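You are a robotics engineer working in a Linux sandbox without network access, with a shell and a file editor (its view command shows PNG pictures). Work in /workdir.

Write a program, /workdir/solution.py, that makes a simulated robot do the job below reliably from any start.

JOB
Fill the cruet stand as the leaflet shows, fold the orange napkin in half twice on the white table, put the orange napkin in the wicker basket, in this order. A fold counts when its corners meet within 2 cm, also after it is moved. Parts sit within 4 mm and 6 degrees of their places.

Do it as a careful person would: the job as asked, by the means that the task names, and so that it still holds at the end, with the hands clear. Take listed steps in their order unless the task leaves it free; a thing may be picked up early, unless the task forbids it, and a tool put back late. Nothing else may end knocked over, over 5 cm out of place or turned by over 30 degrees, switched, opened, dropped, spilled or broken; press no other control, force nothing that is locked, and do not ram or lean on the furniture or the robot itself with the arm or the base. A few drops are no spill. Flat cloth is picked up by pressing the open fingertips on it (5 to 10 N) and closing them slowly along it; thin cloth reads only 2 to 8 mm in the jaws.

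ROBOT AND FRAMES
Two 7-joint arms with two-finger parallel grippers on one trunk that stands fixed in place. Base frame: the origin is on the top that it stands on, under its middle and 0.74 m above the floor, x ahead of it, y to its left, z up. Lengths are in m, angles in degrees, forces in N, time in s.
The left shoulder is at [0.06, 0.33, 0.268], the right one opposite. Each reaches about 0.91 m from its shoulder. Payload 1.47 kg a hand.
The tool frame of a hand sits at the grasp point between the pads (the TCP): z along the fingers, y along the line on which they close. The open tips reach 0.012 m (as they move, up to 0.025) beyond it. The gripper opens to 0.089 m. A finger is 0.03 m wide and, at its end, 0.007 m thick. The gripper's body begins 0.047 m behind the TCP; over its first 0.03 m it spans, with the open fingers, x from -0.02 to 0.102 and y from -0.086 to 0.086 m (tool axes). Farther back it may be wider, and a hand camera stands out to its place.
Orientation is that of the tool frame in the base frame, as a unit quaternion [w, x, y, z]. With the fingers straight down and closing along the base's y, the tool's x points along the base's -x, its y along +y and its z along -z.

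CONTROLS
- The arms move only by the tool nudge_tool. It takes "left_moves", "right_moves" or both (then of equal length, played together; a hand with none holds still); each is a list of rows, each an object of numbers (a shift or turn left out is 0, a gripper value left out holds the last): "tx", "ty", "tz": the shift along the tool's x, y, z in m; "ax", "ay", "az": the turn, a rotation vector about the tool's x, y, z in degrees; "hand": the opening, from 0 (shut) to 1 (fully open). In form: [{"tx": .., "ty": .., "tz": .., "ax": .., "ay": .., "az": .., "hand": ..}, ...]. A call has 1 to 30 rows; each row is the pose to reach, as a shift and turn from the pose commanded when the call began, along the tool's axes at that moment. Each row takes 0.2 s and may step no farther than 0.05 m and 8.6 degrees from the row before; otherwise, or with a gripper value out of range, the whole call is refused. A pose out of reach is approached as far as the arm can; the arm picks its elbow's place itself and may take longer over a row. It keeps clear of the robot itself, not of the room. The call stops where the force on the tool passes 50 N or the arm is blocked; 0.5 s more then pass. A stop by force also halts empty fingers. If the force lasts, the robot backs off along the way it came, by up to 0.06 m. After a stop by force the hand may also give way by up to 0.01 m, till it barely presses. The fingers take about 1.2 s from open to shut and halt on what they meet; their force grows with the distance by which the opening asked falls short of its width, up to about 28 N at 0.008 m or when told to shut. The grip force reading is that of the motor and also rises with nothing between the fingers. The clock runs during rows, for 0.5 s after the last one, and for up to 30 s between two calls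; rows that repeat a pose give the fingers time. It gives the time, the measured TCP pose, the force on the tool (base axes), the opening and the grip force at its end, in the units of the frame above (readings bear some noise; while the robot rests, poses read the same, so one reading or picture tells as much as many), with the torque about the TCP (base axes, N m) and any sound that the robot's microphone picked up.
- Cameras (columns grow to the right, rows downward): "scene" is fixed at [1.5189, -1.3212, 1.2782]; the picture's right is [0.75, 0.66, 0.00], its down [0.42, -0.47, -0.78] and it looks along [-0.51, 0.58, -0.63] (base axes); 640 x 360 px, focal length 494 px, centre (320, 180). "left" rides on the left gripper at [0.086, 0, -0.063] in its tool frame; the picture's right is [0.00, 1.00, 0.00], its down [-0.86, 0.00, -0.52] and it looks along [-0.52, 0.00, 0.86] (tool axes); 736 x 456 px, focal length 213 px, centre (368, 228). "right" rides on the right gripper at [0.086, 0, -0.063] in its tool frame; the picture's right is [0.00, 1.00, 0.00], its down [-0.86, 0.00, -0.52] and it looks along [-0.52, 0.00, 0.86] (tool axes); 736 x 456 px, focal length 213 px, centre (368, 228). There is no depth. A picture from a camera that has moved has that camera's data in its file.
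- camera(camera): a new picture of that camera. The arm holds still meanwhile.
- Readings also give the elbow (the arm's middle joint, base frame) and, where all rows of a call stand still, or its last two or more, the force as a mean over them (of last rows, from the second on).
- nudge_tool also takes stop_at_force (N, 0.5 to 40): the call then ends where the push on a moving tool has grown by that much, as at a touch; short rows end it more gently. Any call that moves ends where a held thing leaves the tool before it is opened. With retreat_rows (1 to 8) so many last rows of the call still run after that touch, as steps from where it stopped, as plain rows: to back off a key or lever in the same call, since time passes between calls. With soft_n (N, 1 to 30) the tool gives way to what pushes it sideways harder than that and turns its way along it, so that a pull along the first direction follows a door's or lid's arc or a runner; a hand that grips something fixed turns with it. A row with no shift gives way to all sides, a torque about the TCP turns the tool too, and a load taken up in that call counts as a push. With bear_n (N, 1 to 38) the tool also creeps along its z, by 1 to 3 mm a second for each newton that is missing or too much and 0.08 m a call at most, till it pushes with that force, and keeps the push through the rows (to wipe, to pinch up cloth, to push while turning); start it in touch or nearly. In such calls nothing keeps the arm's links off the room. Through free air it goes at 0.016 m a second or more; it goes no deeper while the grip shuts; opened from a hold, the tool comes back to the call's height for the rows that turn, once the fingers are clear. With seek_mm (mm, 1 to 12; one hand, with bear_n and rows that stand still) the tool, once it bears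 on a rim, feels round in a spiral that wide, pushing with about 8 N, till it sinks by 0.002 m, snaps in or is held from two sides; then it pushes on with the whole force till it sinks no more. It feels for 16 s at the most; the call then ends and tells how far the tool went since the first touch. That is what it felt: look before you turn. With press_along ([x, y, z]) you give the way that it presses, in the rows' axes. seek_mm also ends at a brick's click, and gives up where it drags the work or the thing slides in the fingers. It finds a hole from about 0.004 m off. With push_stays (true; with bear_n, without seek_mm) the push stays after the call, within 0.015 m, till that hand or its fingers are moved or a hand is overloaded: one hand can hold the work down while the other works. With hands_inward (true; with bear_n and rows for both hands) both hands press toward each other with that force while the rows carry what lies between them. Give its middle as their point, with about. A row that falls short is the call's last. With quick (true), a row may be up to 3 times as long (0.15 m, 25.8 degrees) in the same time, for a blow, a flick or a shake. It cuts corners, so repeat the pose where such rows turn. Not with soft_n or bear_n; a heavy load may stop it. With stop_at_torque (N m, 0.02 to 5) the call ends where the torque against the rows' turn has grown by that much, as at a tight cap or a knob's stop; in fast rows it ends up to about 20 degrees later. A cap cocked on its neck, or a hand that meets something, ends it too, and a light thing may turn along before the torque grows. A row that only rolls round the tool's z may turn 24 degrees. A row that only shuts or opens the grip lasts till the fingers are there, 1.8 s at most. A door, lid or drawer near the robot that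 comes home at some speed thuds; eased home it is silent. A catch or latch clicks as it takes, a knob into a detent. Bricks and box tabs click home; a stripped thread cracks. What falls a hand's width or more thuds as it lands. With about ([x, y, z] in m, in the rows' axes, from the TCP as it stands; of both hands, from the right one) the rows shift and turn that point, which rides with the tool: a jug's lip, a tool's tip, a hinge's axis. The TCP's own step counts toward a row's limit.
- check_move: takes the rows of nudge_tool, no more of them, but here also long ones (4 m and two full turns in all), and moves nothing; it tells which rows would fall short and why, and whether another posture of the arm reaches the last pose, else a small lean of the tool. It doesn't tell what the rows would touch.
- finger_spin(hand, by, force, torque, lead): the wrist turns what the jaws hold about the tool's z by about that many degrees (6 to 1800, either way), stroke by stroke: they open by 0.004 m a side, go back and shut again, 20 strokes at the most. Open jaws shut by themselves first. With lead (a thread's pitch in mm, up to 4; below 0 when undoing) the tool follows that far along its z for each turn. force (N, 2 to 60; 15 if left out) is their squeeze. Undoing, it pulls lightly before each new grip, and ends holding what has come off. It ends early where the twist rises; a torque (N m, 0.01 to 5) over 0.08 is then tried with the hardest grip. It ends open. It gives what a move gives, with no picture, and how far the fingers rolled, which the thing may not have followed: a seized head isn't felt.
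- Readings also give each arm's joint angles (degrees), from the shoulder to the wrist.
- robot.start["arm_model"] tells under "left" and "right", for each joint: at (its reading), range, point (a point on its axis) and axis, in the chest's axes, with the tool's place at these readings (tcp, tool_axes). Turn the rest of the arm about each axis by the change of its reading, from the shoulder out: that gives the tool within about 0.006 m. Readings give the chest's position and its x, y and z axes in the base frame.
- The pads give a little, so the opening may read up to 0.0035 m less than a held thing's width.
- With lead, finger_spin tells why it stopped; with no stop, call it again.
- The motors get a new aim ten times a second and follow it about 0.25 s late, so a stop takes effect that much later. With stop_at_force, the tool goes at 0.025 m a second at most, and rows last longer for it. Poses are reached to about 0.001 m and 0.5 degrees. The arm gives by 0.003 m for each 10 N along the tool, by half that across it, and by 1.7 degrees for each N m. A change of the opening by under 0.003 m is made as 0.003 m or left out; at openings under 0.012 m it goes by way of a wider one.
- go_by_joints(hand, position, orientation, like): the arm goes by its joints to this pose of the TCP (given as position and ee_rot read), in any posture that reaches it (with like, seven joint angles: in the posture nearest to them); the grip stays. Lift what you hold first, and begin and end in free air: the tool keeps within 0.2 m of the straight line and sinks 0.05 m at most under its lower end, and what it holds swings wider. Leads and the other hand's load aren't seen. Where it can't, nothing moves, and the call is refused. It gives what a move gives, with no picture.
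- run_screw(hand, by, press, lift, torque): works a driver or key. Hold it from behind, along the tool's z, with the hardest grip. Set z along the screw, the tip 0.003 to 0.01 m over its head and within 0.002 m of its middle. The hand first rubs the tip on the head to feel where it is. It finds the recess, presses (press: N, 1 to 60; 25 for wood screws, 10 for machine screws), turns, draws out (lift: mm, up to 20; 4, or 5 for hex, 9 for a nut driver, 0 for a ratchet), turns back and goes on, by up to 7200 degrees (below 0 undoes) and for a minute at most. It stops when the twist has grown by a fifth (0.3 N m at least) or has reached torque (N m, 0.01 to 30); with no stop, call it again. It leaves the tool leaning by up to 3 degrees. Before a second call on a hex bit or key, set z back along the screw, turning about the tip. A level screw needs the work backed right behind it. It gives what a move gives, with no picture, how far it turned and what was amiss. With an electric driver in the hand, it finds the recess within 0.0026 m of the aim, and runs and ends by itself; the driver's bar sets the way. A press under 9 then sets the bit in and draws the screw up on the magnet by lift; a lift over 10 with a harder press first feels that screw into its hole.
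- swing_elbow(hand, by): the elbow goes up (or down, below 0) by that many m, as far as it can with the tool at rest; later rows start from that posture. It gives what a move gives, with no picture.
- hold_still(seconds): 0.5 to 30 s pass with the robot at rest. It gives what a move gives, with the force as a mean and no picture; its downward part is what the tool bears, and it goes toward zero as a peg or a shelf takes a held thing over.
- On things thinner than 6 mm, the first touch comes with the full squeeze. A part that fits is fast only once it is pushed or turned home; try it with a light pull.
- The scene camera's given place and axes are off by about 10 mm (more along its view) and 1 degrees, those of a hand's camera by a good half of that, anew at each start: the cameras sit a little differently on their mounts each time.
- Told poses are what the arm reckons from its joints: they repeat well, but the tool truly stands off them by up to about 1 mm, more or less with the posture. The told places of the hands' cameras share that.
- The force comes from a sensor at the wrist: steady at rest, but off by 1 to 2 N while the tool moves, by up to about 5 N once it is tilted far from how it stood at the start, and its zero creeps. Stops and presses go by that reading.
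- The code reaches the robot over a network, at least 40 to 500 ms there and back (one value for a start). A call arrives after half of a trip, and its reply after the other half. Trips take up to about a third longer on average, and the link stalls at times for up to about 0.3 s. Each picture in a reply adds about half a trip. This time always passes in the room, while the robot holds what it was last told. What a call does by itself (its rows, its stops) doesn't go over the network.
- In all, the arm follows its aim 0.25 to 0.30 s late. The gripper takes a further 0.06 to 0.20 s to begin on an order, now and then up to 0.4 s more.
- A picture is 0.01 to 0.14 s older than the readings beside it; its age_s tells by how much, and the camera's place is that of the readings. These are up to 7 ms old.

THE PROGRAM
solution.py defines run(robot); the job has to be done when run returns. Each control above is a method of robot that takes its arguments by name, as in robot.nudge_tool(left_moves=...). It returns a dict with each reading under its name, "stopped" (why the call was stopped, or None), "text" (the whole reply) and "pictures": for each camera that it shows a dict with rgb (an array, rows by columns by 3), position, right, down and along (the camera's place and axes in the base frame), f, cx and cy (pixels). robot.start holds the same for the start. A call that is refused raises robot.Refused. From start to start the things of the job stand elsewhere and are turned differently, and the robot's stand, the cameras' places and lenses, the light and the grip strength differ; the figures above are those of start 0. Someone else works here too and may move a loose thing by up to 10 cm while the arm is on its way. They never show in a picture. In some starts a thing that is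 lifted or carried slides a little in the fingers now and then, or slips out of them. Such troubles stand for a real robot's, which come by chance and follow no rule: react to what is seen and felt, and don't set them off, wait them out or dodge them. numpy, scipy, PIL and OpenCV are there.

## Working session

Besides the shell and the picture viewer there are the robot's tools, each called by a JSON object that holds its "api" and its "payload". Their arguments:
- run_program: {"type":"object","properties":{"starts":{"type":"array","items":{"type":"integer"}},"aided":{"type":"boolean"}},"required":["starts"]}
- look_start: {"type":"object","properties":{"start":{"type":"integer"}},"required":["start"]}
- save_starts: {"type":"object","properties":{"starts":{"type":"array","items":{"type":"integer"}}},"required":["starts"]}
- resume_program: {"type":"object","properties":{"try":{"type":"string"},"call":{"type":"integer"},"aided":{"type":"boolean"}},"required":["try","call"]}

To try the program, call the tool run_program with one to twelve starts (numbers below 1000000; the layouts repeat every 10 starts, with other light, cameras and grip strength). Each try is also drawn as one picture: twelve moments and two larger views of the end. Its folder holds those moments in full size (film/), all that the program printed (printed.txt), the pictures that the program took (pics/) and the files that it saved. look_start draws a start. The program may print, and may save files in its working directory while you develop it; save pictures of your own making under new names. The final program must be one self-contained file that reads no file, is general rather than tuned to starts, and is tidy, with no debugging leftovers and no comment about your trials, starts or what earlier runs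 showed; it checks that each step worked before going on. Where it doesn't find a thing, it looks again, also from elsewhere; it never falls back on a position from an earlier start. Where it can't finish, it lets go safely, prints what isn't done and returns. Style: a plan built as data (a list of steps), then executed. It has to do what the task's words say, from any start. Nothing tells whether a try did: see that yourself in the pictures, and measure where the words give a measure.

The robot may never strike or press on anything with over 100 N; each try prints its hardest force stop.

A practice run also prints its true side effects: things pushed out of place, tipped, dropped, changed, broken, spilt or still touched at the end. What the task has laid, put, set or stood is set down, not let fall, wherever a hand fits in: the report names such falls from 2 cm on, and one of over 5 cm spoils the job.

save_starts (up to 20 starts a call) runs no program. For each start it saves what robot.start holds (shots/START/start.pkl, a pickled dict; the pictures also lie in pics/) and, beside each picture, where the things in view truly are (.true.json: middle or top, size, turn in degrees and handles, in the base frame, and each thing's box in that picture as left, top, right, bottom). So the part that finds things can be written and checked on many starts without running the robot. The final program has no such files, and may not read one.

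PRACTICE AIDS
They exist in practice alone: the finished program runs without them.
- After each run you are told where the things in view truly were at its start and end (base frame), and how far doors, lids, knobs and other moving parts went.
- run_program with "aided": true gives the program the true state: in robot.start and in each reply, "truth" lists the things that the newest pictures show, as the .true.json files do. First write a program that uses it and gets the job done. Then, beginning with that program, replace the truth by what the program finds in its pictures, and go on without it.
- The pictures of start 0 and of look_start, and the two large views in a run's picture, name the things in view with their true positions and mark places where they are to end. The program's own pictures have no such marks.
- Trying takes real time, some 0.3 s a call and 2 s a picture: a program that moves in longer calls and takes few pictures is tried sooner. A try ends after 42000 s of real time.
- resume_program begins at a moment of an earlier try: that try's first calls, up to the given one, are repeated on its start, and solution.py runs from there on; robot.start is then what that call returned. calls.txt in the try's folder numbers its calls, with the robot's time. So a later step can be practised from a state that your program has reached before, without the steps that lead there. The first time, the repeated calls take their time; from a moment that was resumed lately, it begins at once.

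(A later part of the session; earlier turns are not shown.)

```bash
cd /workdir && cat src/c_find.py src/d_cruetfind.py src/e_clothfind.py
```

```text
# ------------------------------------------------------------------ finding the stand, the basket and the table

def box_distance(points, half):
    """How far points lie outside (above 0) or inside (below 0) an upright rectangle about the origin."""
    beyond = np.abs(points[..., :2]) - half
    return np.linalg.norm(np.maximum(beyond, 0), axis=-1) + np.minimum(beyond.max(-1), 0)


def balanced(inside, outside):
    return (inside / inside.sum() - outside / outside.sum()).astype(np.float32)


def box_pattern(half):
    def pattern(points):
        distance = box_distance(points, half)
        return balanced(distance < 0, (distance > 0.005) & (distance < 0.03))
    return pattern


def ring_pattern(points):
    off = np.min([np.abs(np.hypot(points[..., 0] - x, points[..., 1] - y) - r) for x, y, r in RINGS], 0)
    return balanced(off < 0.003, (off > 0.004) & (off < 0.01))


def best_place(view, layers, turns, step=0.003):
    """The place where patterns fit best, and how well; layers are (image, height, pattern)."""
    plans = []
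    for image, height, _ in layers:
        grid = plane_grid(WORK_AREA, step, height)
        plans.append(view.at(image, grid) * view.sees(grid))
    near = plane_grid(around((0, 0), 55.5 * step), step) + [step / 2, step / 2, 0]
    best = -np.inf, None
    for turn in turns:
        score = sum(cv2.filter2D(plan, -1, pattern(near @ spin(turn)), borderType=cv2.BORDER_CONSTANT)
                    for plan, (_, _, pattern) in zip(plans, layers))
        spot = np.unravel_index(score.argmax(), score.shape)
        if score[spot] > best[0]:
            best = score[spot], np.array([*grid[spot][:2], turn])
    return best[1], best[0]


def box_outline(half, top, eye, corner):
    """Points on the outline of a low box as seen from eye, and points just ahead of them."""
    points, ahead = [], []
    for out in map(heading, (0, 90, 180, 270)):
        along = np.array([-out[1], out[0]])
        width, length = abs(out @ half), abs(along @ half) - corner
        side = out * width + np.outer(np.linspace(-length, length, 20), along)
        points.append(np.c_[side, np.full(20, 0.0 if eye[:2] @ out > width else top)])
        ahead.append(points[-1] + [*along * 1e-3, 0])
    return np.vstack(points), np.vstack(ahead)


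def stand_lines(view, eye):
    turns = np.linspace(0, 2 * np.pi, 28, endpoint=False)
    rings = [np.array([(x + r * np.cos(t), y + r * np.sin(t), RING_TOP) for x, y, r in RINGS for t in turns + lead])
             for lead in (0, 0.01)]
    return [(*rings, view.light, 0.003), (*box_outline(BOARD_HALF, BOARD_TOP, eye, 0.008), -view.light, 0.0)]


def basket_lines(view, eye):
    return [(*box_outline(BASKET_HALF, BASKET_RIM, eye, 0.03), view.warmth - 0.3 * view.light, 0.0)]


def trace(view, points, ahead, image, ridge, reach):
    """Find lines near where the points show: bright ridges that wide, or else steps down to the outside.

    Returns the points whose line was found, its pixels and its normals.
    """
    pixels, normals = image_normals(view, points, ahead)
    offsets = np.arange(-reach, reach + 0.01, 0.25)
    spots = pixels[:, None] + offsets[:, None] * normals[:, None]
    width = max(1.2, ridge * view.focal / np.linalg.norm(points.mean(0) - view.camera()[0])) if ridge else 0.8
    inner, middle, outer = (view.read(image, spots + k * width * normals[:, None]) for k in (-1, 0, 1))
    strength = middle - 0.75 * np.maximum(inner, outer) - 0.25 * np.minimum(inner, outer) if ridge else inner - outer
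    best = strength.argmax(1)
    found = (strength.max(1) > 0.05) & (best > 0) & (best < len(offsets) - 1) & view.sees(points)
    return found, spots[np.arange(len(best)), best], normals


def fit_lines(views, lines_of, place, reaches=(6, 4, 2.5, 1.5), calibrate=False, held=False):
    """Refine a thing's place from its lines; returns it and the share that was found of the lines in view.

    With calibrate, the views' common camera mount is refined too; with held, the place hardly is.
    """
    mount = views[0].mount
    for reach in reaches:
        traced, shares = [], []
        for view in views:
            eye = (view.camera()[0] - [*place[:2], 0]) @ spin(place[2])
            for points, ahead, image, ridge in lines_of(view, eye):
                found, pixels, normals = trace(view, placed(points, place), placed(ahead, place), image, ridge, reach)
                traced.append((view, points[found], pixels[found], normals[found]))
                shares.append(found[view.sees(placed(points, place))])

        def misses(change):
            errors = [((view.project(placed(points, place + change[:3]), view.mount + change[3:])
                        - pixels) * normals).sum(1) for view, points, pixels, normals in traced]
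            steady = change[:3] / [1e-3, 1e-3, 0.5] * (30 if held else 0.02)
            plausible = (mount + change[3:]) / MOUNT_SPREAD * 0.5 if calibrate else change[3:] * 1e6
            return np.concatenate([*errors, steady, plausible])

        change = least_squares(misses, np.zeros(9), loss=outlier_loss(9), f_scale=0.4,
                               x_scale=[1e-3, 1e-3, 0.5] + [1e-3] * 6, max_nfev=12).x
        place = place + change[:3]
        if calibrate:
            mount += change[3:]
    shares = np.concatenate(shares)
    return place, shares.sum() / max(len(shares), 15)


def outlier_loss(plain):
    """A loss that forgives outliers, except among the last plain errors."""
    def loss(squares):
        root = np.sqrt(1 + squares)
        values = np.array([2 * (root - 1), 1 / root, -0.5 / root ** 3])
        values[:, -plain:] = squares[-plain:], np.ones(plain), np.zeros(plain)
        return values
    return loss


def ring_of(cruet, stand, front=0.0):
    """Where the cruet's foot belongs in the stand, or that far in front of there."""
    x, y, _ = RINGS[cruet.ring]
    return placed(np.array([x + front, y, BOARD_TOP]), stand)


def spot_stand(view):
    """Roughly where the stand is, or None."""
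    brown = (view.light < 0.55) & (view.warmth > 0.06)
    layers = [(brown, BOARD_TOP, box_pattern(BOARD_HALF)), (3 * view.light, RING_TOP, ring_pattern)]
    place, score = best_place(view, layers, range(-180, 180, 5))
    return place if score > 0.6 else None


def fit_stand(view, place, seated):
    """The stand's exact place, if it stands within a few millimetres of place; else None."""
    for cruet in seated:
        view.hide_cruet(cruet.kind, ring_of(cruet, place))
    place, share = fit_lines([view], stand_lines, place, (3, 2, 1.5))
    return place if share > 0.4 else None


def fit_mount(views, known=None):
    """Set the views' common camera mount so that they agree on the stand's place; returns that, or None."""
    places = [spot_stand(view) for view in views]
    if any(place is None for place in places):
        return None
    rings = np.array([(x, y, RING_TOP) for x, y, _ in RINGS])
    pixels = [view.project(placed(rings, place)) for view, place in zip(views, places)]

    def misses(guess):
        errors = [view.project(placed(rings, guess[:3]), guess[3:]) - seen for view, seen in zip(views, pixels)]
        return np.r_[np.ravel(errors), 4 * guess[3:] / MOUNT_SPREAD]

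    guess = least_squares(misses, np.r_[places[0], np.zeros(6)], x_scale=[1e-3, 1e-3, 0.5] + [1e-3] * 6).x
    views[0].mount[:] = guess[3:]
    place, share = fit_lines(views, stand_lines, guess[:3], (6, 4, 2.5, 1.5, 1.5), calibrate=True)
    if known is not None and np.linalg.norm(place[:2] - known[:2]) < 0.006:
        place, share = fit_lines(views, stand_lines, known, (5, 2.5, 1.5), calibrate=True, held=True)
    return place if share > 0.75 else None


def find_basket(view):
    tan = (view.light > 0.15) & (view.warmth > 0.12) & (view.yellowness > 0.8 * view.redness)
    place, score = best_place(view, [(tan, BASKET_RIM / 2, box_pattern(BASKET_HALF))], range(-45, 45, 5))
    place, share = fit_lines([view], basket_lines, place)
    return place if score > 0.55 and share > 0.4 else None


# ------------------------------------------------------------------ finding cruets

SURE = 0.12                  # the score from which a cruet counts as seen


def cruet_marks(kind, feet, eye):
    """For upright cruets at feet, seen from eye: points on their edges, points just ahead, and painted points."""
    toward = (eye - feet)[:, None]
    distance, front = np.hypot(toward[..., 0], toward[..., 1]), np.arctan2(toward[..., 1], toward[..., 0])
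    heights, radii = np.array(kind.outline).T

    def surface(z, radius, angle):
        return feet[:, None] + np.stack(np.broadcast_arrays(
            radius * np.cos(front + angle), radius * np.sin(front + angle), z), -1)

    def flank(z, side):
        radius = np.interp(z, heights, radii)
        slope = (np.interp(z + 1e-4, heights, radii) - radius) / 1e-4
        reach = np.clip((radius - slope * (z - toward[..., 2])) / distance, -0.9, 0.9)
        return surface(z, radius, side * np.arccos(reach))

    z = np.linspace(heights[0], heights[-1] - 0.001, 12)
    edges = [[flank(z + lead / 100, side) for side in (-1, 1)]
             + [surface(top, radius, np.radians(np.linspace(-span, span, 12)) + lead)
                for top, radius, span in kind.hoops] for lead in (0, 0.02)]
    z, angle = np.repeat(np.linspace(*kind.paint, 4), 3), np.tile([-0.7, 0, 0.7], 4)
    return np.hstack(edges[0]), np.hstack(edges[1]), surface(z, np.interp(z, heights, radii), angle)


def cruet_score(view, cruet, feet, step):
    """How much the picture looks as if the cruet stood at each of the feet: by edges, by colour; and how much shows."""
    eye = view.camera()[0]
    points, ahead, paint = cruet_marks(cruet.kind, feet, eye)
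    size = step * view.focal / np.linalg.norm(points.mean((0, 1)) - eye)
    seen = view.sees(points).reshape(len(feet), -1, 6)
    edges = view.contrast(*image_normals(view, points, ahead), float(np.clip(np.round(size * 0.7) / 2, 0.5, 3)))
    stretches = (edges.reshape(seen.shape) * seen).sum(2) / (seen.sum(2) + 0.1)
    all_round = ((np.sqrt(stretches) * seen.sum(2)).sum(1) / (seen.sum((1, 2)) + 2)) ** 2

    def likeness(spots, off):
        shows = view.sees(spots)
        return (np.exp(-off(*tints(view.at(view.tone, spots))) / 2) * shows).sum(1) / (shows.sum(1) + 2)

    colour = likeness(paint, lambda light, *hue: (np.log(light / cruet.tint[0] + 0.01) / 0.7) ** 2 + np.hypot(
        hue[0] - cruet.tint[1], hue[1] - cruet.tint[2]) ** 2 / (0.05 + 0.25 * np.hypot(*cruet.tint[1:])) ** 2)
    if cruet.kind.cap:
        height, radius = cruet.kind.cap
        cap = feet[:, None] + [(*radius * heading(a), height) for a in range(0, 360, 30)]
        all_round *= 0.6 + 0.6 * likeness(cap, lambda light, *hue: (np.hypot(*hue) / 0.06) ** 2)
    return all_round, colour, seen.mean((1, 2))


def find_cruet(views, cruet, centre, reach, floor):
    """The foot of the cruet standing at height floor within reach of centre, and how sure that is."""
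    step = min(0.004, reach / 3)
    while True:
        feet = plane_grid(around(centre, reach + 1e-6), step, floor).reshape(-1, 3)
        edges, colour, shown = np.array([cruet_score(view, cruet, feet, step) for view in views]).transpose(1, 0, 2)
        score = (edges * (0.25 + colour) * shown).sum(0) / (shown.sum(0) + 0.1)
        best = score.argmax()
        centre = feet[best]
        if step < 0.0004:
            return centre, score[best]
        step, reach = step / 2.5, step * 1.6


# ------------------------------------------------------------------ finding the napkin

def orange(view):
    return (view.light > 0.3) & (view.redness > 0.11) & (view.redness > 1.25 * view.yellowness)


def spot_napkin(view):
    """Roughly where the napkin's middle is, or None."""
    step = 0.004
    grid = plane_grid(WORK_AREA, step)
    mask = ((view.at(orange(view), grid) > 0.4) & view.sees(grid)).astype(np.uint8)
    mask = cv2.morphologyEx(mask, cv2.MORPH_CLOSE, np.ones((7, 7), np.uint8))
    mask = cv2.morphologyEx(mask, cv2.MORPH_OPEN, np.ones((19, 19), np.uint8))
    count, labels, stats, _ = cv2.connectedComponentsWithStats(mask)
    if count < 2:
        return None
    return grid[labels == 1 + stats[1:, cv2.CC_STAT_AREA].argmax()][:, :2].mean(0)


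def napkin_rim(view, near, basket=None):
    """The outline of the napkin that covers near, and which of its points are true edges, not the end of the view.

    The napkin lies on the table beside the basket or, if none is given, in it.
    """
    step = 0.001
    grid = plane_grid(around(near, 0.34), step, 0.008 if basket is None else 0.002)
    seen = view.sees(grid)
    if basket is None:
        cloth, gap = orange(view), 19
    else:
        cloth, gap = view.warmth > np.clip(0.5 * ndimage.maximum_filter(view.warmth, 3), 0.055, 0.16), 7
        box = placed(np.array(list(itertools.product(*np.outer(BASKET_HALF, [-1, 1]), (0, BASKET_RIM)))), basket)
        cloth &= orange(view) | ~view.covered_by(box)
    mask = ((view.at(cloth & (view.light > 0.25), grid) > 0.5) & seen).astype(np.uint8)
    mask = cv2.morphologyEx(mask, cv2.MORPH_CLOSE, np.ones((gap, gap), np.uint8))
    mask = ndimage.binary_fill_holes(mask).astype(np.uint8)
    count, labels = cv2.connectedComponents(cv2.morphologyEx(mask, cv2.MORPH_OPEN, np.ones((3, 3), np.uint8)))
    votes = np.bincount(labels[view.at(orange(view), grid) > 0.5], minlength=count + 1)[1:]
    if votes.max() * step ** 2 < 0.004:
        return None, None
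    contours = cv2.findContours((labels == 1 + votes.argmax()).astype(np.uint8), cv2.RETR_EXTERNAL,
                                cv2.CHAIN_APPROX_NONE)[0]
    columns, rows = max(contours, key=len)[:, 0].T
    return grid[rows, columns, :2], ndimage.binary_erosion(seen, iterations=5)[rows, columns]


class Cloth:
    """The napkin's outline, with its sides named as seen along the bearing nearest to facing."""

    def __init__(self, rim, facing):
        self.rim = rim
        turn = cv2.minAreaRect((rim * 1000).astype(np.float32))[2]
        self.turn = facing + (turn - facing + 45) % 90 - 45
        self.axes = spin(self.turn)[:2, :2]
        local = rim @ self.axes
        self.middle = self.axes @ (local.max(0) + local.min(0)) / 2
        self.size = np.ptp(local, axis=0)

    def corner(self, ahead, left):
        """The corner that lies ahead (1) or behind (-1), and left (1) or right (-1)."""
        outward = self.axes * [ahead, left]
        local = self.rim @ outward
        tip = local[local.sum(1).argmax()]
        near = local[np.abs(local - tip).max(1) < 0.012]
        return outward @ (near.max(0) + 0.0003)


def find_table_edge(view):
    """The y at which the white table ends on the left, or None."""
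    grid = plane_grid((0.3, 0.8, 0.1, 0.95), 0.003)
    on_table = view.at((view.light > 0.5) & (view.redness > -0.04) | (view.warmth > 0.1) & (view.light > 0.25), grid)
    seen = view.sees(grid)
    share = (on_table * seen).sum(1) / np.maximum(seen.sum(1), 1)
    shows = seen.sum(1) > 20
    beyond = np.flatnonzero(shows & (share < 0.3) & (np.cumsum(shows & (share > 0.7)) > 20))
    return grid[beyond[0], 0, 1] if len(beyond) else None
```

```bash
cd /workdir && cat src/g_cruets.py; cat dev/build.sh dev/e28.py dev/keys.py dev/hooks2.py
```

```text
# ------------------------------------------------------------------ filling the stand

CARRY_HEIGHT = 0.05          # a carried cruet's foot clears the rings and the basket, and little more
OVER_LEAFLET = 27.0          # the rise of the upper arm at which it passes over the leaflet
MOST_LEAN = 10.5             # a hand that leans more would touch the bottles in the stand


class Hold(namedtuple("Hold", "foot grasp")):
    """A cruet in the hand: where its foot was, and the hand's pose, as it was grasped."""

    def pose(self, place, height, side=None):
        """The hand's pose that has the foot over place, turned so that the camera is toward side."""
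        turn = spin(0 if side is None else side - side_and_lean(self.grasp.R)[0])
        return Pose(np.r_[place[:2], height] + turn @ (self.grasp.p - self.foot), turn @ self.grasp.R)

    def foot_at(self, pose):
        return pose.p + pose.R @ self.grasp.R.T @ (self.foot - self.grasp.p)


class Cruets:
    """Takes the cruets from the tray to their rings, with the right hand."""

    hand = "right"

    def __init__(self, arms, eyes):
        self.arms, self.eyes = arms, eyes
        self.feet = {}
        self.seated = []

    def survey(self):
        """Find every cruet that is not in the stand yet."""
        missing = [cruet for cruet in LEAFLET if cruet not in self.seated]
        beside = self.eyes.stand[:2] + [0.19, -0.26]
        for spot, reach in ((beside, 0.22), (beside + [0, 0.18], 0.28), (beside - [0, 0.12], 0.28)):
            views = [self.eyes.look_from(self.hand, [spot[0], spot[1] - 0.07, 0.2], -90),
                     self.eyes.look_from(self.hand, [spot[0] + 0.03, spot[1], 0.2], 0)]
            for cruet in list(missing):
                foot, score = find_cruet(views, cruet, spot, reach, TRAY_FLOOR)
                if score > SURE:
                    self.feet[cruet] = foot
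                    missing.remove(cruet)
            if not missing:
                return
        if any(cruet not in self.feet for cruet in missing):
            raise Trouble("not found standing: " + ", ".join(cruet.name for cruet in missing))

    def put_in_stand(self, cruet):
        arms, hand = self.arms, self.hand
        for _ in range(10):
            try:
                hold = self._pick(cruet)
                if hold is None:
                    continue
                if cruet.kind is not BOTTLE and np.linalg.norm(side_and_lean(hold.grasp.R)[1]) > MOST_LEAN:
                    self._set_down(cruet, hold, self._nearer_place(cruet))
                elif not (self._bring_to_stand(cruet, hold) and self._seat(cruet, hold)):
                    self._set_down(cruet, hold, hold.foot)
                    self.eyes.find_stand_again(hand, self.seated)
                elif self._leave(cruet):
                    return
            except Slipped:
                arms.grip([hand], cruet.kind.grasp_width + 0.025)
                self.feet[cruet] = np.r_[(arms.pose(hand).p + PAD * arms.pose(hand).R[:, 2])[:2], TRAY_FLOOR]
                arms.rise(hand, cruet.kind.height + 0.03)
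        raise Trouble(f"the {cruet.name} did not get into its ring")

    def _grasp(self, kind, foot):
        side = bearing(foot - SHOULDER[self.hand])
        for lean in range(0, 40, 2):
            R = attitude(side, -lean * heading(side))
            pose = Pose(foot + UP * kind.grasp - PAD * R[:, 2], R)
            if all(within_reach(self.hand, shifted(pose, UP * up), OVER_LEAFLET) for up in (0, 0.06)):
                return pose
        raise Trouble("a cruet stands out of reach")

    def _pick(self, cruet):
        """Grasp and lift the cruet; returns the Hold, or None where it has to be approached anew."""
        arms, hand, kind = self.arms, self.hand, cruet.kind
        expected = self.feet[cruet]
        grasp = self._grasp(kind, expected)
        arms.rise(hand, TRAVEL_HEIGHT)
        high = reaching(hand, np.r_[expected[:2], TRAVEL_HEIGHT], *side_and_lean(grasp.R))
        arms.glide({hand: high}, kind.grasp_width + 0.026)
        arms.move(hand, shifted(grasp, UP * 0.062))
        above = self.eyes.look(hand)
        foot, score = find_cruet([above], cruet, expected, 0.13, expected[2])
        if score < SURE:
            del self.feet[cruet]
            self.survey()
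            return None
        self.feet[cruet] = foot
        if np.linalg.norm(foot - expected) > 0.012:
            return None
        grasp = self._grasp(kind, foot)
        if arms.move(hand, shifted(grasp, UP * 0.05), grasp, step=0.01, stop_at_force=5):
            return None
        close = self.eyes.look(hand)
        if find_cruet([close], cruet, foot, 0.005, foot[2])[1] < SURE:
            return None
        foot = max((find_cruet([above, close], cruet, foot, 0.006, floor) for floor in {0.0, foot[2]}),
                   key=lambda found: found[1] + 2 * found[0][2])[0]
        arms.move(hand, self._grasp(kind, foot))
        arms.grip([hand], 0.0)
        grasp = arms.pose(hand)
        if abs(arms.opening(hand) - kind.grasp_width) > 0.006:
            raise Slipped("the fingers missed")
        hold = Hold(foot + grasp.R[:, 1] * ((grasp.p - foot) @ grasp.R[:, 1]), grasp)
        arms.move(hand, hold.pose(hold.foot, CARRY_HEIGHT), step=0.01)
        self._check_hold(kind)
        return hold

    def _check_hold(self, kind):
        if self.arms.opening(self.hand) < kind.grasp_width - 0.008:
            raise Slipped("the fingers are empty")

    def _clearance(self, cruet):
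        """A function that tells how far the cruet, carried at a place, keeps from the other tall things."""
        stand = self.eyes.stand
        others = [(*(ring_of(other, stand) if other in self.seated else foot)[:2], other.kind.radius)
                  for other, foot in self.feet.items() if other != cruet]
        others = np.array(others + [(*post[:2], 0.005) for post in placed(HANDLE, stand)])
        return lambda place: (np.linalg.norm(others[:, :2] - place, axis=1) - others[:, 2]).min() - cruet.kind.radius

    def _nearer_place(self, cruet):
        """Among the places that other cruets have left, one that has room and is easier to reach."""
        clearance = self._clearance(cruet)
        return min((self.feet[other] for other in self.seated), key=lambda foot: max(
            np.linalg.norm(foot - SHOULDER[self.hand]), 0.7) - 2 * min(clearance(foot[:2]), 0.03))

    def _carry(self, cruet, hold, goal, side=None):
        via = detour(hold.foot_at(self.arms.pose(self.hand))[:2], goal[:2], self._clearance(cruet), 0.03)
        self.arms.move(self.hand, *[hold.pose(place, CARRY_HEIGHT, side) for place in (via, goal)], step=0.025)
        self._check_hold(cruet.kind)

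    def _bring_to_stand(self, cruet, hold):
        """Carry the cruet to the front of its ring; returns whether the stand is seen in its place."""
        entry = ring_of(cruet, self.eyes.stand, 0.06)
        self._carry(cruet, hold, entry, self.eyes.stand[2])
        view = self.eyes.look(self.hand)
        view.hide_cruet(cruet.kind, np.r_[entry[:2], CARRY_HEIGHT])
        return self.eyes.stand_stays(view, self.seated)

    def _seat(self, cruet, hold):
        """Lower the cruet into its ring; on the rim, feel which side bears and shift away. Returns whether it is in."""
        arms, hand, stand = self.arms, self.hand, self.eyes.stand
        aim, height = ring_of(cruet, stand)[:2], CARRY_HEIGHT
        for _ in range(6):
            arms.move(hand, hold.pose(aim, height, stand[2]), step=0.02)
            unloaded = arms.settle(hand)
            self._check_hold(cruet.kind)
            arms.move(hand, hold.pose(aim, BOARD_TOP - 0.005, stand[2]), step=0.01, stop_at_force=3)
            height = hold.foot_at(arms.pose(hand))[2]
            if height < RING_TOP - 0.004:
                return True
            force, torque = arms.settle(hand, bear_n=4, push_stays=True) - unloaded
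            torque -= np.cross(np.r_[aim, RING_TOP] - arms.pose(hand).p, force)
            arms.move(hand, shifted(arms.pose(hand), UP * 0.007))
            aim, height = aim - 0.0015 * unit(np.array([-torque[1], torque[0]])), height + 0.007
        arms.move(hand, *[hold.pose(ring_of(cruet, stand, front), CARRY_HEIGHT, stand[2]) for front in (0, 0.06)],
                  step=0.02)
        return False

    def _set_down(self, cruet, hold, place):
        side = side_and_lean(hold.grasp.R)[0]
        self._carry(cruet, hold, place, side)
        self.arms.move(self.hand, hold.pose(place, -0.005, side), step=0.01, stop_at_force=3)
        self._release(cruet)
        self.feet[cruet] = place

    def _release(self, cruet):
        self._check_hold(cruet.kind)
        self.arms.grip([self.hand], cruet.kind.grasp_width + 0.014)
        self.arms.rise(self.hand, cruet.kind.height + BOARD_TOP + 0.02)

    def _leave(self, cruet):
        """Let go and rise; returns whether the cruet is seen standing in its ring."""
        eyes = self.eyes
        self._release(cruet)
        view = eyes.look(self.hand)
        foot, score = find_cruet([view], cruet, ring_of(cruet, eyes.stand), 0.003, BOARD_TOP)
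        if not eyes.stand_stays(view, self.seated + [cruet]):
            eyes.find_stand_again(self.hand, self.seated)
        if score > 0.6 * SURE and np.linalg.norm(foot - ring_of(cruet, eyes.stand)) < 0.01:
            self.seated.append(cruet)
            return True
        self.feet[cruet] = foot
        return False
#!/bin/sh
# build.sh [extra dev files] ; with no argument the clean program
cd /workdir; cat src/[a-j]_*.py "$@" > solution.py; python -m py_compile solution.py

Cruets.survey=lambda s:None; Cruets.put_in_stand=lambda s,c:None
_ps=Fingers.pinch
def _pinch(s,p,at,inward):
    r=_ps(s,p,at,inward)
    if p is not SINGLE_HEM: EYES[0].look('left')
    log('## table',s.table)
    return r
Fingers.pinch=_pinch
_sp=Fingers.spread
def _spread(s,hands,f,o):
    if o>0.035: EYES[0].look('left')
    _sp(s,hands,f,o)
Fingers.spread=_spread
K=[0]; _run2=run
def run(robot):
    global HOP,INSETS2,CLOSED_CORNER
    K[0]=which(robot) or 0; i=sorted(KEYS).index(K[0])
    HOP=(0.0,0.005)[i%2]; INSETS2=((0.085,0.1)[(i//2)%2],)+INSETS2[1:]
    say(HOP,INSETS2[0]); _run2(robot)
KEYS={0: [1.5189, -1.3212, 1.2782], 1: [0.9404, -0.6714, 1.1221], 2: [1.0626, -0.7783, 1.0618], 3: [1.0503, 0.8657, 1.0641], 4: [1.0118, -0.5262, 1.098], 5: [0.9328, -0.9006, 0.9283], 6: [1.2064, 0.8439, 1.2965], 7: [1.0581, 0.5806, 1.1113], 8: [1.1185, -0.9251, 1.4035], 9: [1.0326, -0.9259, 0.9563], 10: [0.7777, -1.0269, 0.8725], 11: [1.0116, -1.1749, 1.1002], 12: [1.0293, -0.8537, 1.0238], 13: [1.0589, -0.64, 0.9019], 14: [1.2025, -1.4376, 1.182], 15: [1.0995, -0.5753, 1.1729], 16: [0.8624, -0.6647, 1.1892], 17: [0.9785, 0.6123, 1.1249], 18: [0.9003, 0.5086, 1.1704], 19: [1.238, -1.1471, 1.1384], 20: [0.8837, -0.7409, 1.2005], 22: [1.3621, -1.6031, 1.1758], 23: [0.9904, -0.8422, 0.8753], 24: [0.9486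, -0.7772, 1.4174], 25: [1.0948, 0.8576, 1.4159], 28: [1.1677, -0.865, 0.888], 29: [0.9213, 0.6717, 1.0359], 32: [1.1149, -0.7694, 1.0281], 38: [1.29, -0.9271, 1.2867], 39: [1.1413, -1.3352, 0.9771]}
def which(robot):
    p=robot.start['pictures']['scene']['position']
    for k,v in KEYS.items():
        if np.abs(np.array(v)-p).max()<1e-3: return k


# ---- development hooks (never part of the final program)
import pickle, sys, time, json, traceback
LOG=open('log.txt','w',buffering=1)
def log(*a): print(*a,file=LOG)
TRUTH={}; NPIC=[0]; NCALL=[0]; IX=[]; OUT=[]
_SKIP={'_logged','call','follow','move','look','release','<module>','run','wrapped','look_from','<genexpr>','<listcomp>','_run','grip'}
def TAG():
    f=sys._getframe(1); n=[]
    while f and f.f_code.co_name!='run':
        if f.f_code.co_name not in _SKIP: n.append(f.f_code.co_name+(':'+f.f_locals['cruet'].name.split()[0] if f.f_code.co_name=='put_in_stand' else ''))
        f=f.f_back
    return '/'.join(n[::-1])
_call=Arms.call
def _logged(self,control,**a):
    r=_call(self,control,**a); NCALL[0]+=1
    for t in r.get('truth') or []: TRUTH[t['name']]=t
    if control=='camera':
        p=dict(r['pictures'][a['camera']]); n=f"v{NPIC[0]:03d}"; NPIC[0]+=1
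        p['png']=cv2.imencode('.png',p.pop('rgb'))[1]
        pickle.dump({'pic':p,'cam':a['camera'],'tag':TAG(),'truth':r.get('truth'),'mount':EYES[0].mounts[a['camera']].copy() if EYES else None,'st':{k:v for k,v in self.state.items() if k.startswith(('left_','right_','time'))}},open(n+'.pkl','wb'))
        log(NCALL[0],'pic',n,a['camera'],TAG())
    else:
        hs=[h for h in HANDS if h+'_moves' in a or a.get('hand')==h]
        log(NCALL[0],f"{self.state['time_s']:.1f}",TAG(),control[:5] if control[0]!='n' else '',{k:v for k,v in a.items() if 'moves' not in k} or '',*[f"{h[0].upper()}{len(a.get(h+'_moves',[]))} {self.state[h+'_position']} F{self.state[h+'_wrist_force']} M{self.state[h+'_torque']} o{self.state[h+'_opening']} g{self.state[h+'_finger_force']} J{self.state[h+'_joint angles']}" for h in hs],r['stopped'] or '',{k:v for k,v in r.items() if 'sound' in k} or '')
    return r
Arms.call=_logged
EYES=[]
def after(cls,name):
    def deco(fn):
        old=getattr(cls,name)
        def wrapped(self,*a,**k):
            try: r=old(self,*a,**k)
            except Trouble as e: log('## TROUBLE',name,e); fn(self,e,*a,**k); raise
            fn(self,r,*a,**k); return r
        setattr(cls,name,wrapped)
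    return deco
_f=lambda v: '(%d,%d,%d)'%tuple(np.round(1000*v)) if len(v)>2 and abs(v[2])>0.006 else '(%d,%d)'%tuple(np.round(1000*np.asarray(v[:2])))
def say(*a): log('##',*a); OUT.append(' '.join(map(str,a)))
def tr(name): return next((t for n,t in TRUTH.items() if name in n),None)
@after(Eyes,'__init__')
def _(s,r,*a): EYES.append(s)
@after(Eyes,'calibrate')
def _(s,r):
    t=tr('cruet stand'); log('## mounts',{k:(v*1000).round(1).tolist() for k,v in s.mounts.items()},s.stand,t and _f(s.stand[:2]-t['centre'][:2]))
@after(Cruets,'_pick')
def _(s,r,c):
    t=tr(c.name)
    if r is None or isinstance(r,Trouble): say(c.name[:5],'pick:',r)
    elif t: log('## pick',c.name,_f(r.foot[:2]-t['centre'][:2]),round(r.foot[2],3),'lean',side_and_lean(r.grasp.R)[1].round())
@after(Cruets,'_seat')
def _(s,r,c,hold):
    n=NCALL[0]-SEAT[0]
    if n>3: say(c.name[:5],'rim x%d'%((n-3)//5),'' if r is True else r)
SEAT=[0]
@after(Cruets,'_bring_to_stand')
def _(s,r,c,*a):
    SEAT[0]=NCALL[0]; t=tr('cruet stand')
    if r is not True and r is not np.True_: say(c.name[:5],'carry:',r)
    elif t: log('## stand',_f(s.eyes.stand[:2]-t['centre'][:2]),round(s.eyes.stand[2]-t['yaw']+90,1),'held',_f(np.array(tr(c.name)['centre'][:2])-ring_of(c,s.eyes.stand,0.06)[:2]),tr(c.name)['tilt'])
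@after(Cruets,'_set_down')
def _(s,r,c,*a): say(c.name[:5],'setdown')
@after(Eyes,'find_stand_again')
def _(s,r,*a): say('again',r or '',s.stand.round(4))
@after(Cruets,'_leave')
def _(s,r,c):
    if r is not True: say(c.name[:5],'leave:',r)
def own():
    t=tr('orange napkin')
    if not t: return None
    C=np.array(t['own_corners'])
    if not IX: IX.extend(int(np.argmax((C-C.mean(0))[:,:2]@np.array(d))) for d in [(-1,-1),(-1,1),(1,-1),(1,1)])
    return C[IX]
@after(Napkin,'see')
def _(s,r,*a):
    n=own()
    if n is not None and not isinstance(r,Trouble): log('## see',r.middle.round(3),round(r.turn,1),r.size.round(3),[_f(r.corner(x,y)-n[np.argmin(np.linalg.norm(n[:,:2]-r.corner(x,y),axis=1)),:2]) for x in (-1,1) for y in (-1,1)],'edge',s.eyes.table_edge,'own',n.tolist())
@after(Napkin,'_bench')
def _(s,r): log('## bench',r)
@after(Fingers,'pinch')
def _(s,r,p,at,inward): say('o',*['%.1f'%(1000*s.arms.opening(h)) for h in at(0.03)],'' if r is True else 'BAD')
@after(Napkin,'fold_once')
def _(s,r):
    n=own()
    if n is not None and hasattr(s,'cloth'): say('F1 R',_f((n[0]-n[2])@spin(s.cloth.turn)),'L',_f((n[1]-n[3])@spin(s.cloth.turn)),'|')
def tell(name):
    n=own()
    if n is not None: n=n[[2,0,1,3]]; say(name,*[_f(v-n[0]) for v in n[1:]],'MAX',int(1000*max(np.linalg.norm(a-b) for a in n for b in n)),'z',int(1000*tr('orange napkin')['top_z']),'|')
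@after(Napkin,'fold_again')
def _(s,r): tell('F2')
@after(Napkin,'put_in_basket')
def _(s,r): tell('BASKET')
_run=run
def run(robot):
    try: _run(robot)
    except Exception: print(traceback.format_exc()[-900:])
    print(*OUT)
```

```bash
cd /workdir; ls runs | wc -l; ls dev
```

```text
294
build.sh
collide.py
crop.py
ds.py
e1.py
e10.py
e11.py
e12.py
e13.py
e14.py
e15.py
e16.py
e17.py
e18.py
e19.py
e2.py
e20.py
e21.py
e22.py
e23.py
e24.py
e25.py
e26.py
e27.py
e28.py
e29.py
e3.py
e30.py
e31.py
e4.py
e5.py
e6.py
e7.py
e8.py
e9.py
f1.py
fitgeo.py
geo.py
he0.npy
hooks.py
hooks2.py
keys.py
lib0.py
lib1.py
m1.py
mock.py
mock11.py
mock12.py
mock13.py
mock14.py
mock16.py
mock18.py
mock19.py
mock20.py
mock30.py
mock8.py
mont.py
own.py
pairs.py
pv.py
rect.py
show.py
src_ctx11
sv.py
t1.py
t10.py
t11.py
t12.py
t13.py
t14.py
t15.py
t16.py
t17.py
t18.py
t19.py
t2.py
t20.py
t3.py
t4.py
t5.py
t6.py
t7.py
t8.py
t9.py
tags.py
v.sh
v15.py
v16.py
v17.py
v18.py
v19.py
v20.py
v21.py
v22.py
v23.py
var.py
warpfield.py
```

```bash
cd /workdir && cat dev/mock30.py | head -120; cat dev/t20.py; cat dev/ds.py
```

```text
import sys; sys.path.insert(0,'/workdir/dev')
from mock import *
import collide, io, contextlib, importlib, time
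os.makedirs('/tmp/mock',exist_ok=True); os.chdir('/tmp/mock')
import solution as S
class M(Mock):
    def __init__(s,k):
        super().__init__(k); s.T={t['name']:t for t in s.start['truth']}; s.W=collide.world(s.T); s.near={}; s.calls=s.pics=0; s.st['time_s']=0
        ty=s.T['white table']['top'][1]; s.W['leaflet']=collide.cKDTree(collide.box((-.1,.1),(-.21,.21),(0,.265))*[0,1,1]+[0.25,ty-.35,0])
    def nudge_tool(s,left_moves=None,right_moves=None,**kw):
        st0=dict(s.st); n=len(left_moves or right_moves); tag=S.TAG(); s.calls+=1
        for i in sorted(set(list(range(1,n,3))+[n])):
            s.st=dict(st0); r=super().nudge_tool(left_moves and left_moves[:i],right_moves and right_moves[:i],**kw)
            for h in ('left','right'):
                if abs(s.st[h+'_joint angles'][6])>165: s.near[tag+' J7'+h]=int(s.st[h+'_joint angles'][6])
                P=S.Pose(np.array(s.st[h+'_position']),Rot.from_quat(np.roll(s.st[h+'_ee_rot'],-1)).as_matrix())
                if (left_moves if h=='left' else right_moves):
                    k=dict(S.LEAST_ARM_RISE); S.LEAST_ARM_RISE[h]-=4
                    if not S.within_reach(h,P): s.near[tag+' reach'+h]=P.p.round(2).tolist()
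                    S.LEAST_ARM_RISE.update(k)
            for name,d in collide.gaps(s.st,s.W).items():
                if d<0.012 and not ('put_in_stand' in tag and name=='r-stand'): key=tag+' '+name; s.near[key]=min(s.near.get(key,99),int(d*1000))
        if '_pick' in tag and (right_moves or [{}])[-1].get('hand')==0: s.st['right_opening']=sys._getframe(4).f_locals.get('kind',None).grasp_width if 'kind' in sys._getframe(4).f_locals else 0.025
        if 'pinch' in tag and (left_moves or [{}])[-1].get('hand')==0: s.st['left_opening']=s.st['right_opening']=0.004
        return dict(s.st)
    def camera(s,camera): s.pics+=1; return {'pictures':{camera:{'rgb':np.zeros((2,2,3),np.uint8)}}}
def patch(m):
    T=m.T; st=np.r_[T['cruet stand']['centre'][:2],T['cruet stand']['yaw']-90]; B=T['wicker basket inside']
    N={'p':np.r_[T['orange napkin']['centre'][:2],0],'h':np.array([.1715,.1715])}
    S.View=lambda *a: S.namedtuple('V','hide_cruet')(lambda *a:0); S.spot_stand=S.fit_stand=S.fit_mount=lambda *a: st; S.fit_lines=lambda *a,**k:(st,1); S.find_basket=lambda v: np.r_[B['top'][:2],B['yaw']-90]
    S.find_cruet=lambda v,c,centre,reach,floor:(np.r_[centre[:2] if reach<.2 else next(t for n,t in T.items() if c.name in n)['centre'][:2],floor],.3)
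    S.spot_napkin=lambda v:N['p'][:2]; S.find_table_edge=lambda v:T['white table']['top'][1]+.595
    def rim(v,near,basket=None):
        t=np.linspace(-1,1,150); e=t*0+1; P=np.vstack([np.c_[t,e],np.c_[t,-e],np.c_[e,t],np.c_[-e,t]])*N['h']@S.spin(N['p'][2])[:2,:2].T+(near if basket is None else N['p'][:2]); return P,np.ones(len(P),bool)
    S.napkin_rim=rim
    def slide(s,h,pl): O[0](s,h,pl); N['p']=N['p']+pl[-1]-pl[0]; m.near.setdefault('slides',[]).append(N['p'].round(3).tolist())
    def lay(s,ends,f,*a,**k): O[1](s,ends,f,*a,**k); N['p'][:2]+=f*.085; N['h']=np.array([.088,.1715 if len(ends)==2 else .088])
    S.Fingers.slide,S.Fingers.lay_over=slide,lay
O=S.Fingers.slide,S.Fingers.lay_over
for k in [int(a) for a in sys.argv[1:]] or range(10):
    m=M(k); patch(m); o=io.StringIO(); S.OUT.clear(); t0=time.time()
    with contextlib.redirect_stdout(o): S.run(m)
    print(k,m.calls,m.pics,int(m.st['time_s']),'%.0fs'%(time.time()-t0),o.getvalue().strip()[:700].replace('The stand is filled, and the napkin lies folded in the basket.\n','OK '),m.near)
from ds import *
import os,collections
S=build('a_base','b_view','c_find','d_cruetfind','e_clothfind')
np.set_printoptions(precision=1,suppress=True,linewidth=200)
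for s in (0,1,2,3,4,5,6,7,8,9,12,13):
    run=f'042_start{s}'; D=[]; m=None
    for n,c,t in index(run):
        if c!='left' or not t.startswith('fold_once') or not t.endswith(('see/look_down','_hem_close_up')): continue
        v=load(run,n); m=v['mount']; V=view(S,v,m); N=[x for k,x in v['T'].items() if 'orange napkin' in k][0]; C=np.array(N['own_corners'])
        if np.linalg.norm(C[:,None]-C[None],axis=-1)[np.triu_indices(4,1)].min()<.3 or 'close' in t: continue
        B=[x for k,x in v['T'].items() if 'basket inside' in k]; b=np.r_[B[0]['top'][:2],B[0]['yaw']-90] if B else np.array([2,2,0.])
        rim,ok=S.napkin_rim(V,np.array(N['centre'][:2]),b); cl=S.Cloth(rim,0)
        P=np.array([cl.corner(a,b) for a in (-1,1) for b in (-1,1)]); C=C[[np.argmin(np.linalg.norm(C[:,:2]-p,axis=1)) for p in P],:2]
        p,q=P-P.mean(0),C-C.mean(0); z=(p[:,0]+1j*p[:,1])@(q[:,0]-1j*q[:,1])/(q**2).sum(); D.append('scale %.3f rot %.1f off %s'%(abs(z),np.degrees(np.angle(z)),(P-C).mean(0)*1000))
    print(s,m*1000,D[-1])
import sys,glob,pickle,types; sys.path.insert(0,'/workdir/dev')
import numpy as np, cv2
from mont import mont
def build(*parts):
    m=types.ModuleType('S'); exec(compile(''.join(open(f'/workdir/src/{p}.py').read() for p in parts),'S','exec'),m.__dict__); return m
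def load(run,n):
    v=pickle.load(open(f'/workdir/runs/{run}/v{n:03d}.pkl','rb')); p=v['pic']
    if 'png' in p: p['rgb']=cv2.imdecode(p.pop('png'),1)
    v['T']={t['name']:t for t in v['truth'] or []}; return v
def index(run):
    o=[]
    for l in open(f'/workdir/runs/{run}/log.txt'):
        w=l.split()
        if len(w)>3 and w[1]=='pic': o.append((int(w[2][1:]),w[3],' '.join(w[4:])))
    return o
def pose(S,st,h):
    w,x,y,z=st[h+'_ee_rot']; return S.Pose(np.array(st[h+'_position']),S.Rotation.from_quat([x,y,z,w]).as_matrix())
def view(S,v,mount):
    h=v['cam']
    return S.View(v['pic'],mount) if h=='scene' else S.View(v['pic'],mount,pose(S,v['st'],h),v['st'][h+'_opening'])
def start(s): return pickle.load(open(f'/workdir/shots/{s}/start.pkl','rb'))
def start_views(S,s,mounts=None):
    st=start(s); return {c:view(S,{'pic':st['pictures'][c],'cam':c,'st':st},(mounts or {}).get(c,np.zeros(6))) for c in ('left','scene','right')}
def truth(s):
    import json; d={}
    for c in ['scene','left','right']:
        for t in json.load(open(f'/workdir/shots/{s}/pics/000_{c}.true.json'))['things']: d[t['name']]=t
    return d
def show(V,z=1,flip=True):
    i=np.clip(V.tone*200,0,255).astype(np.uint8)[...,::-1].copy(); return cv2.resize(i,None,fx=z,fy=z,interpolation=cv2.INTER_CUBIC)
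```

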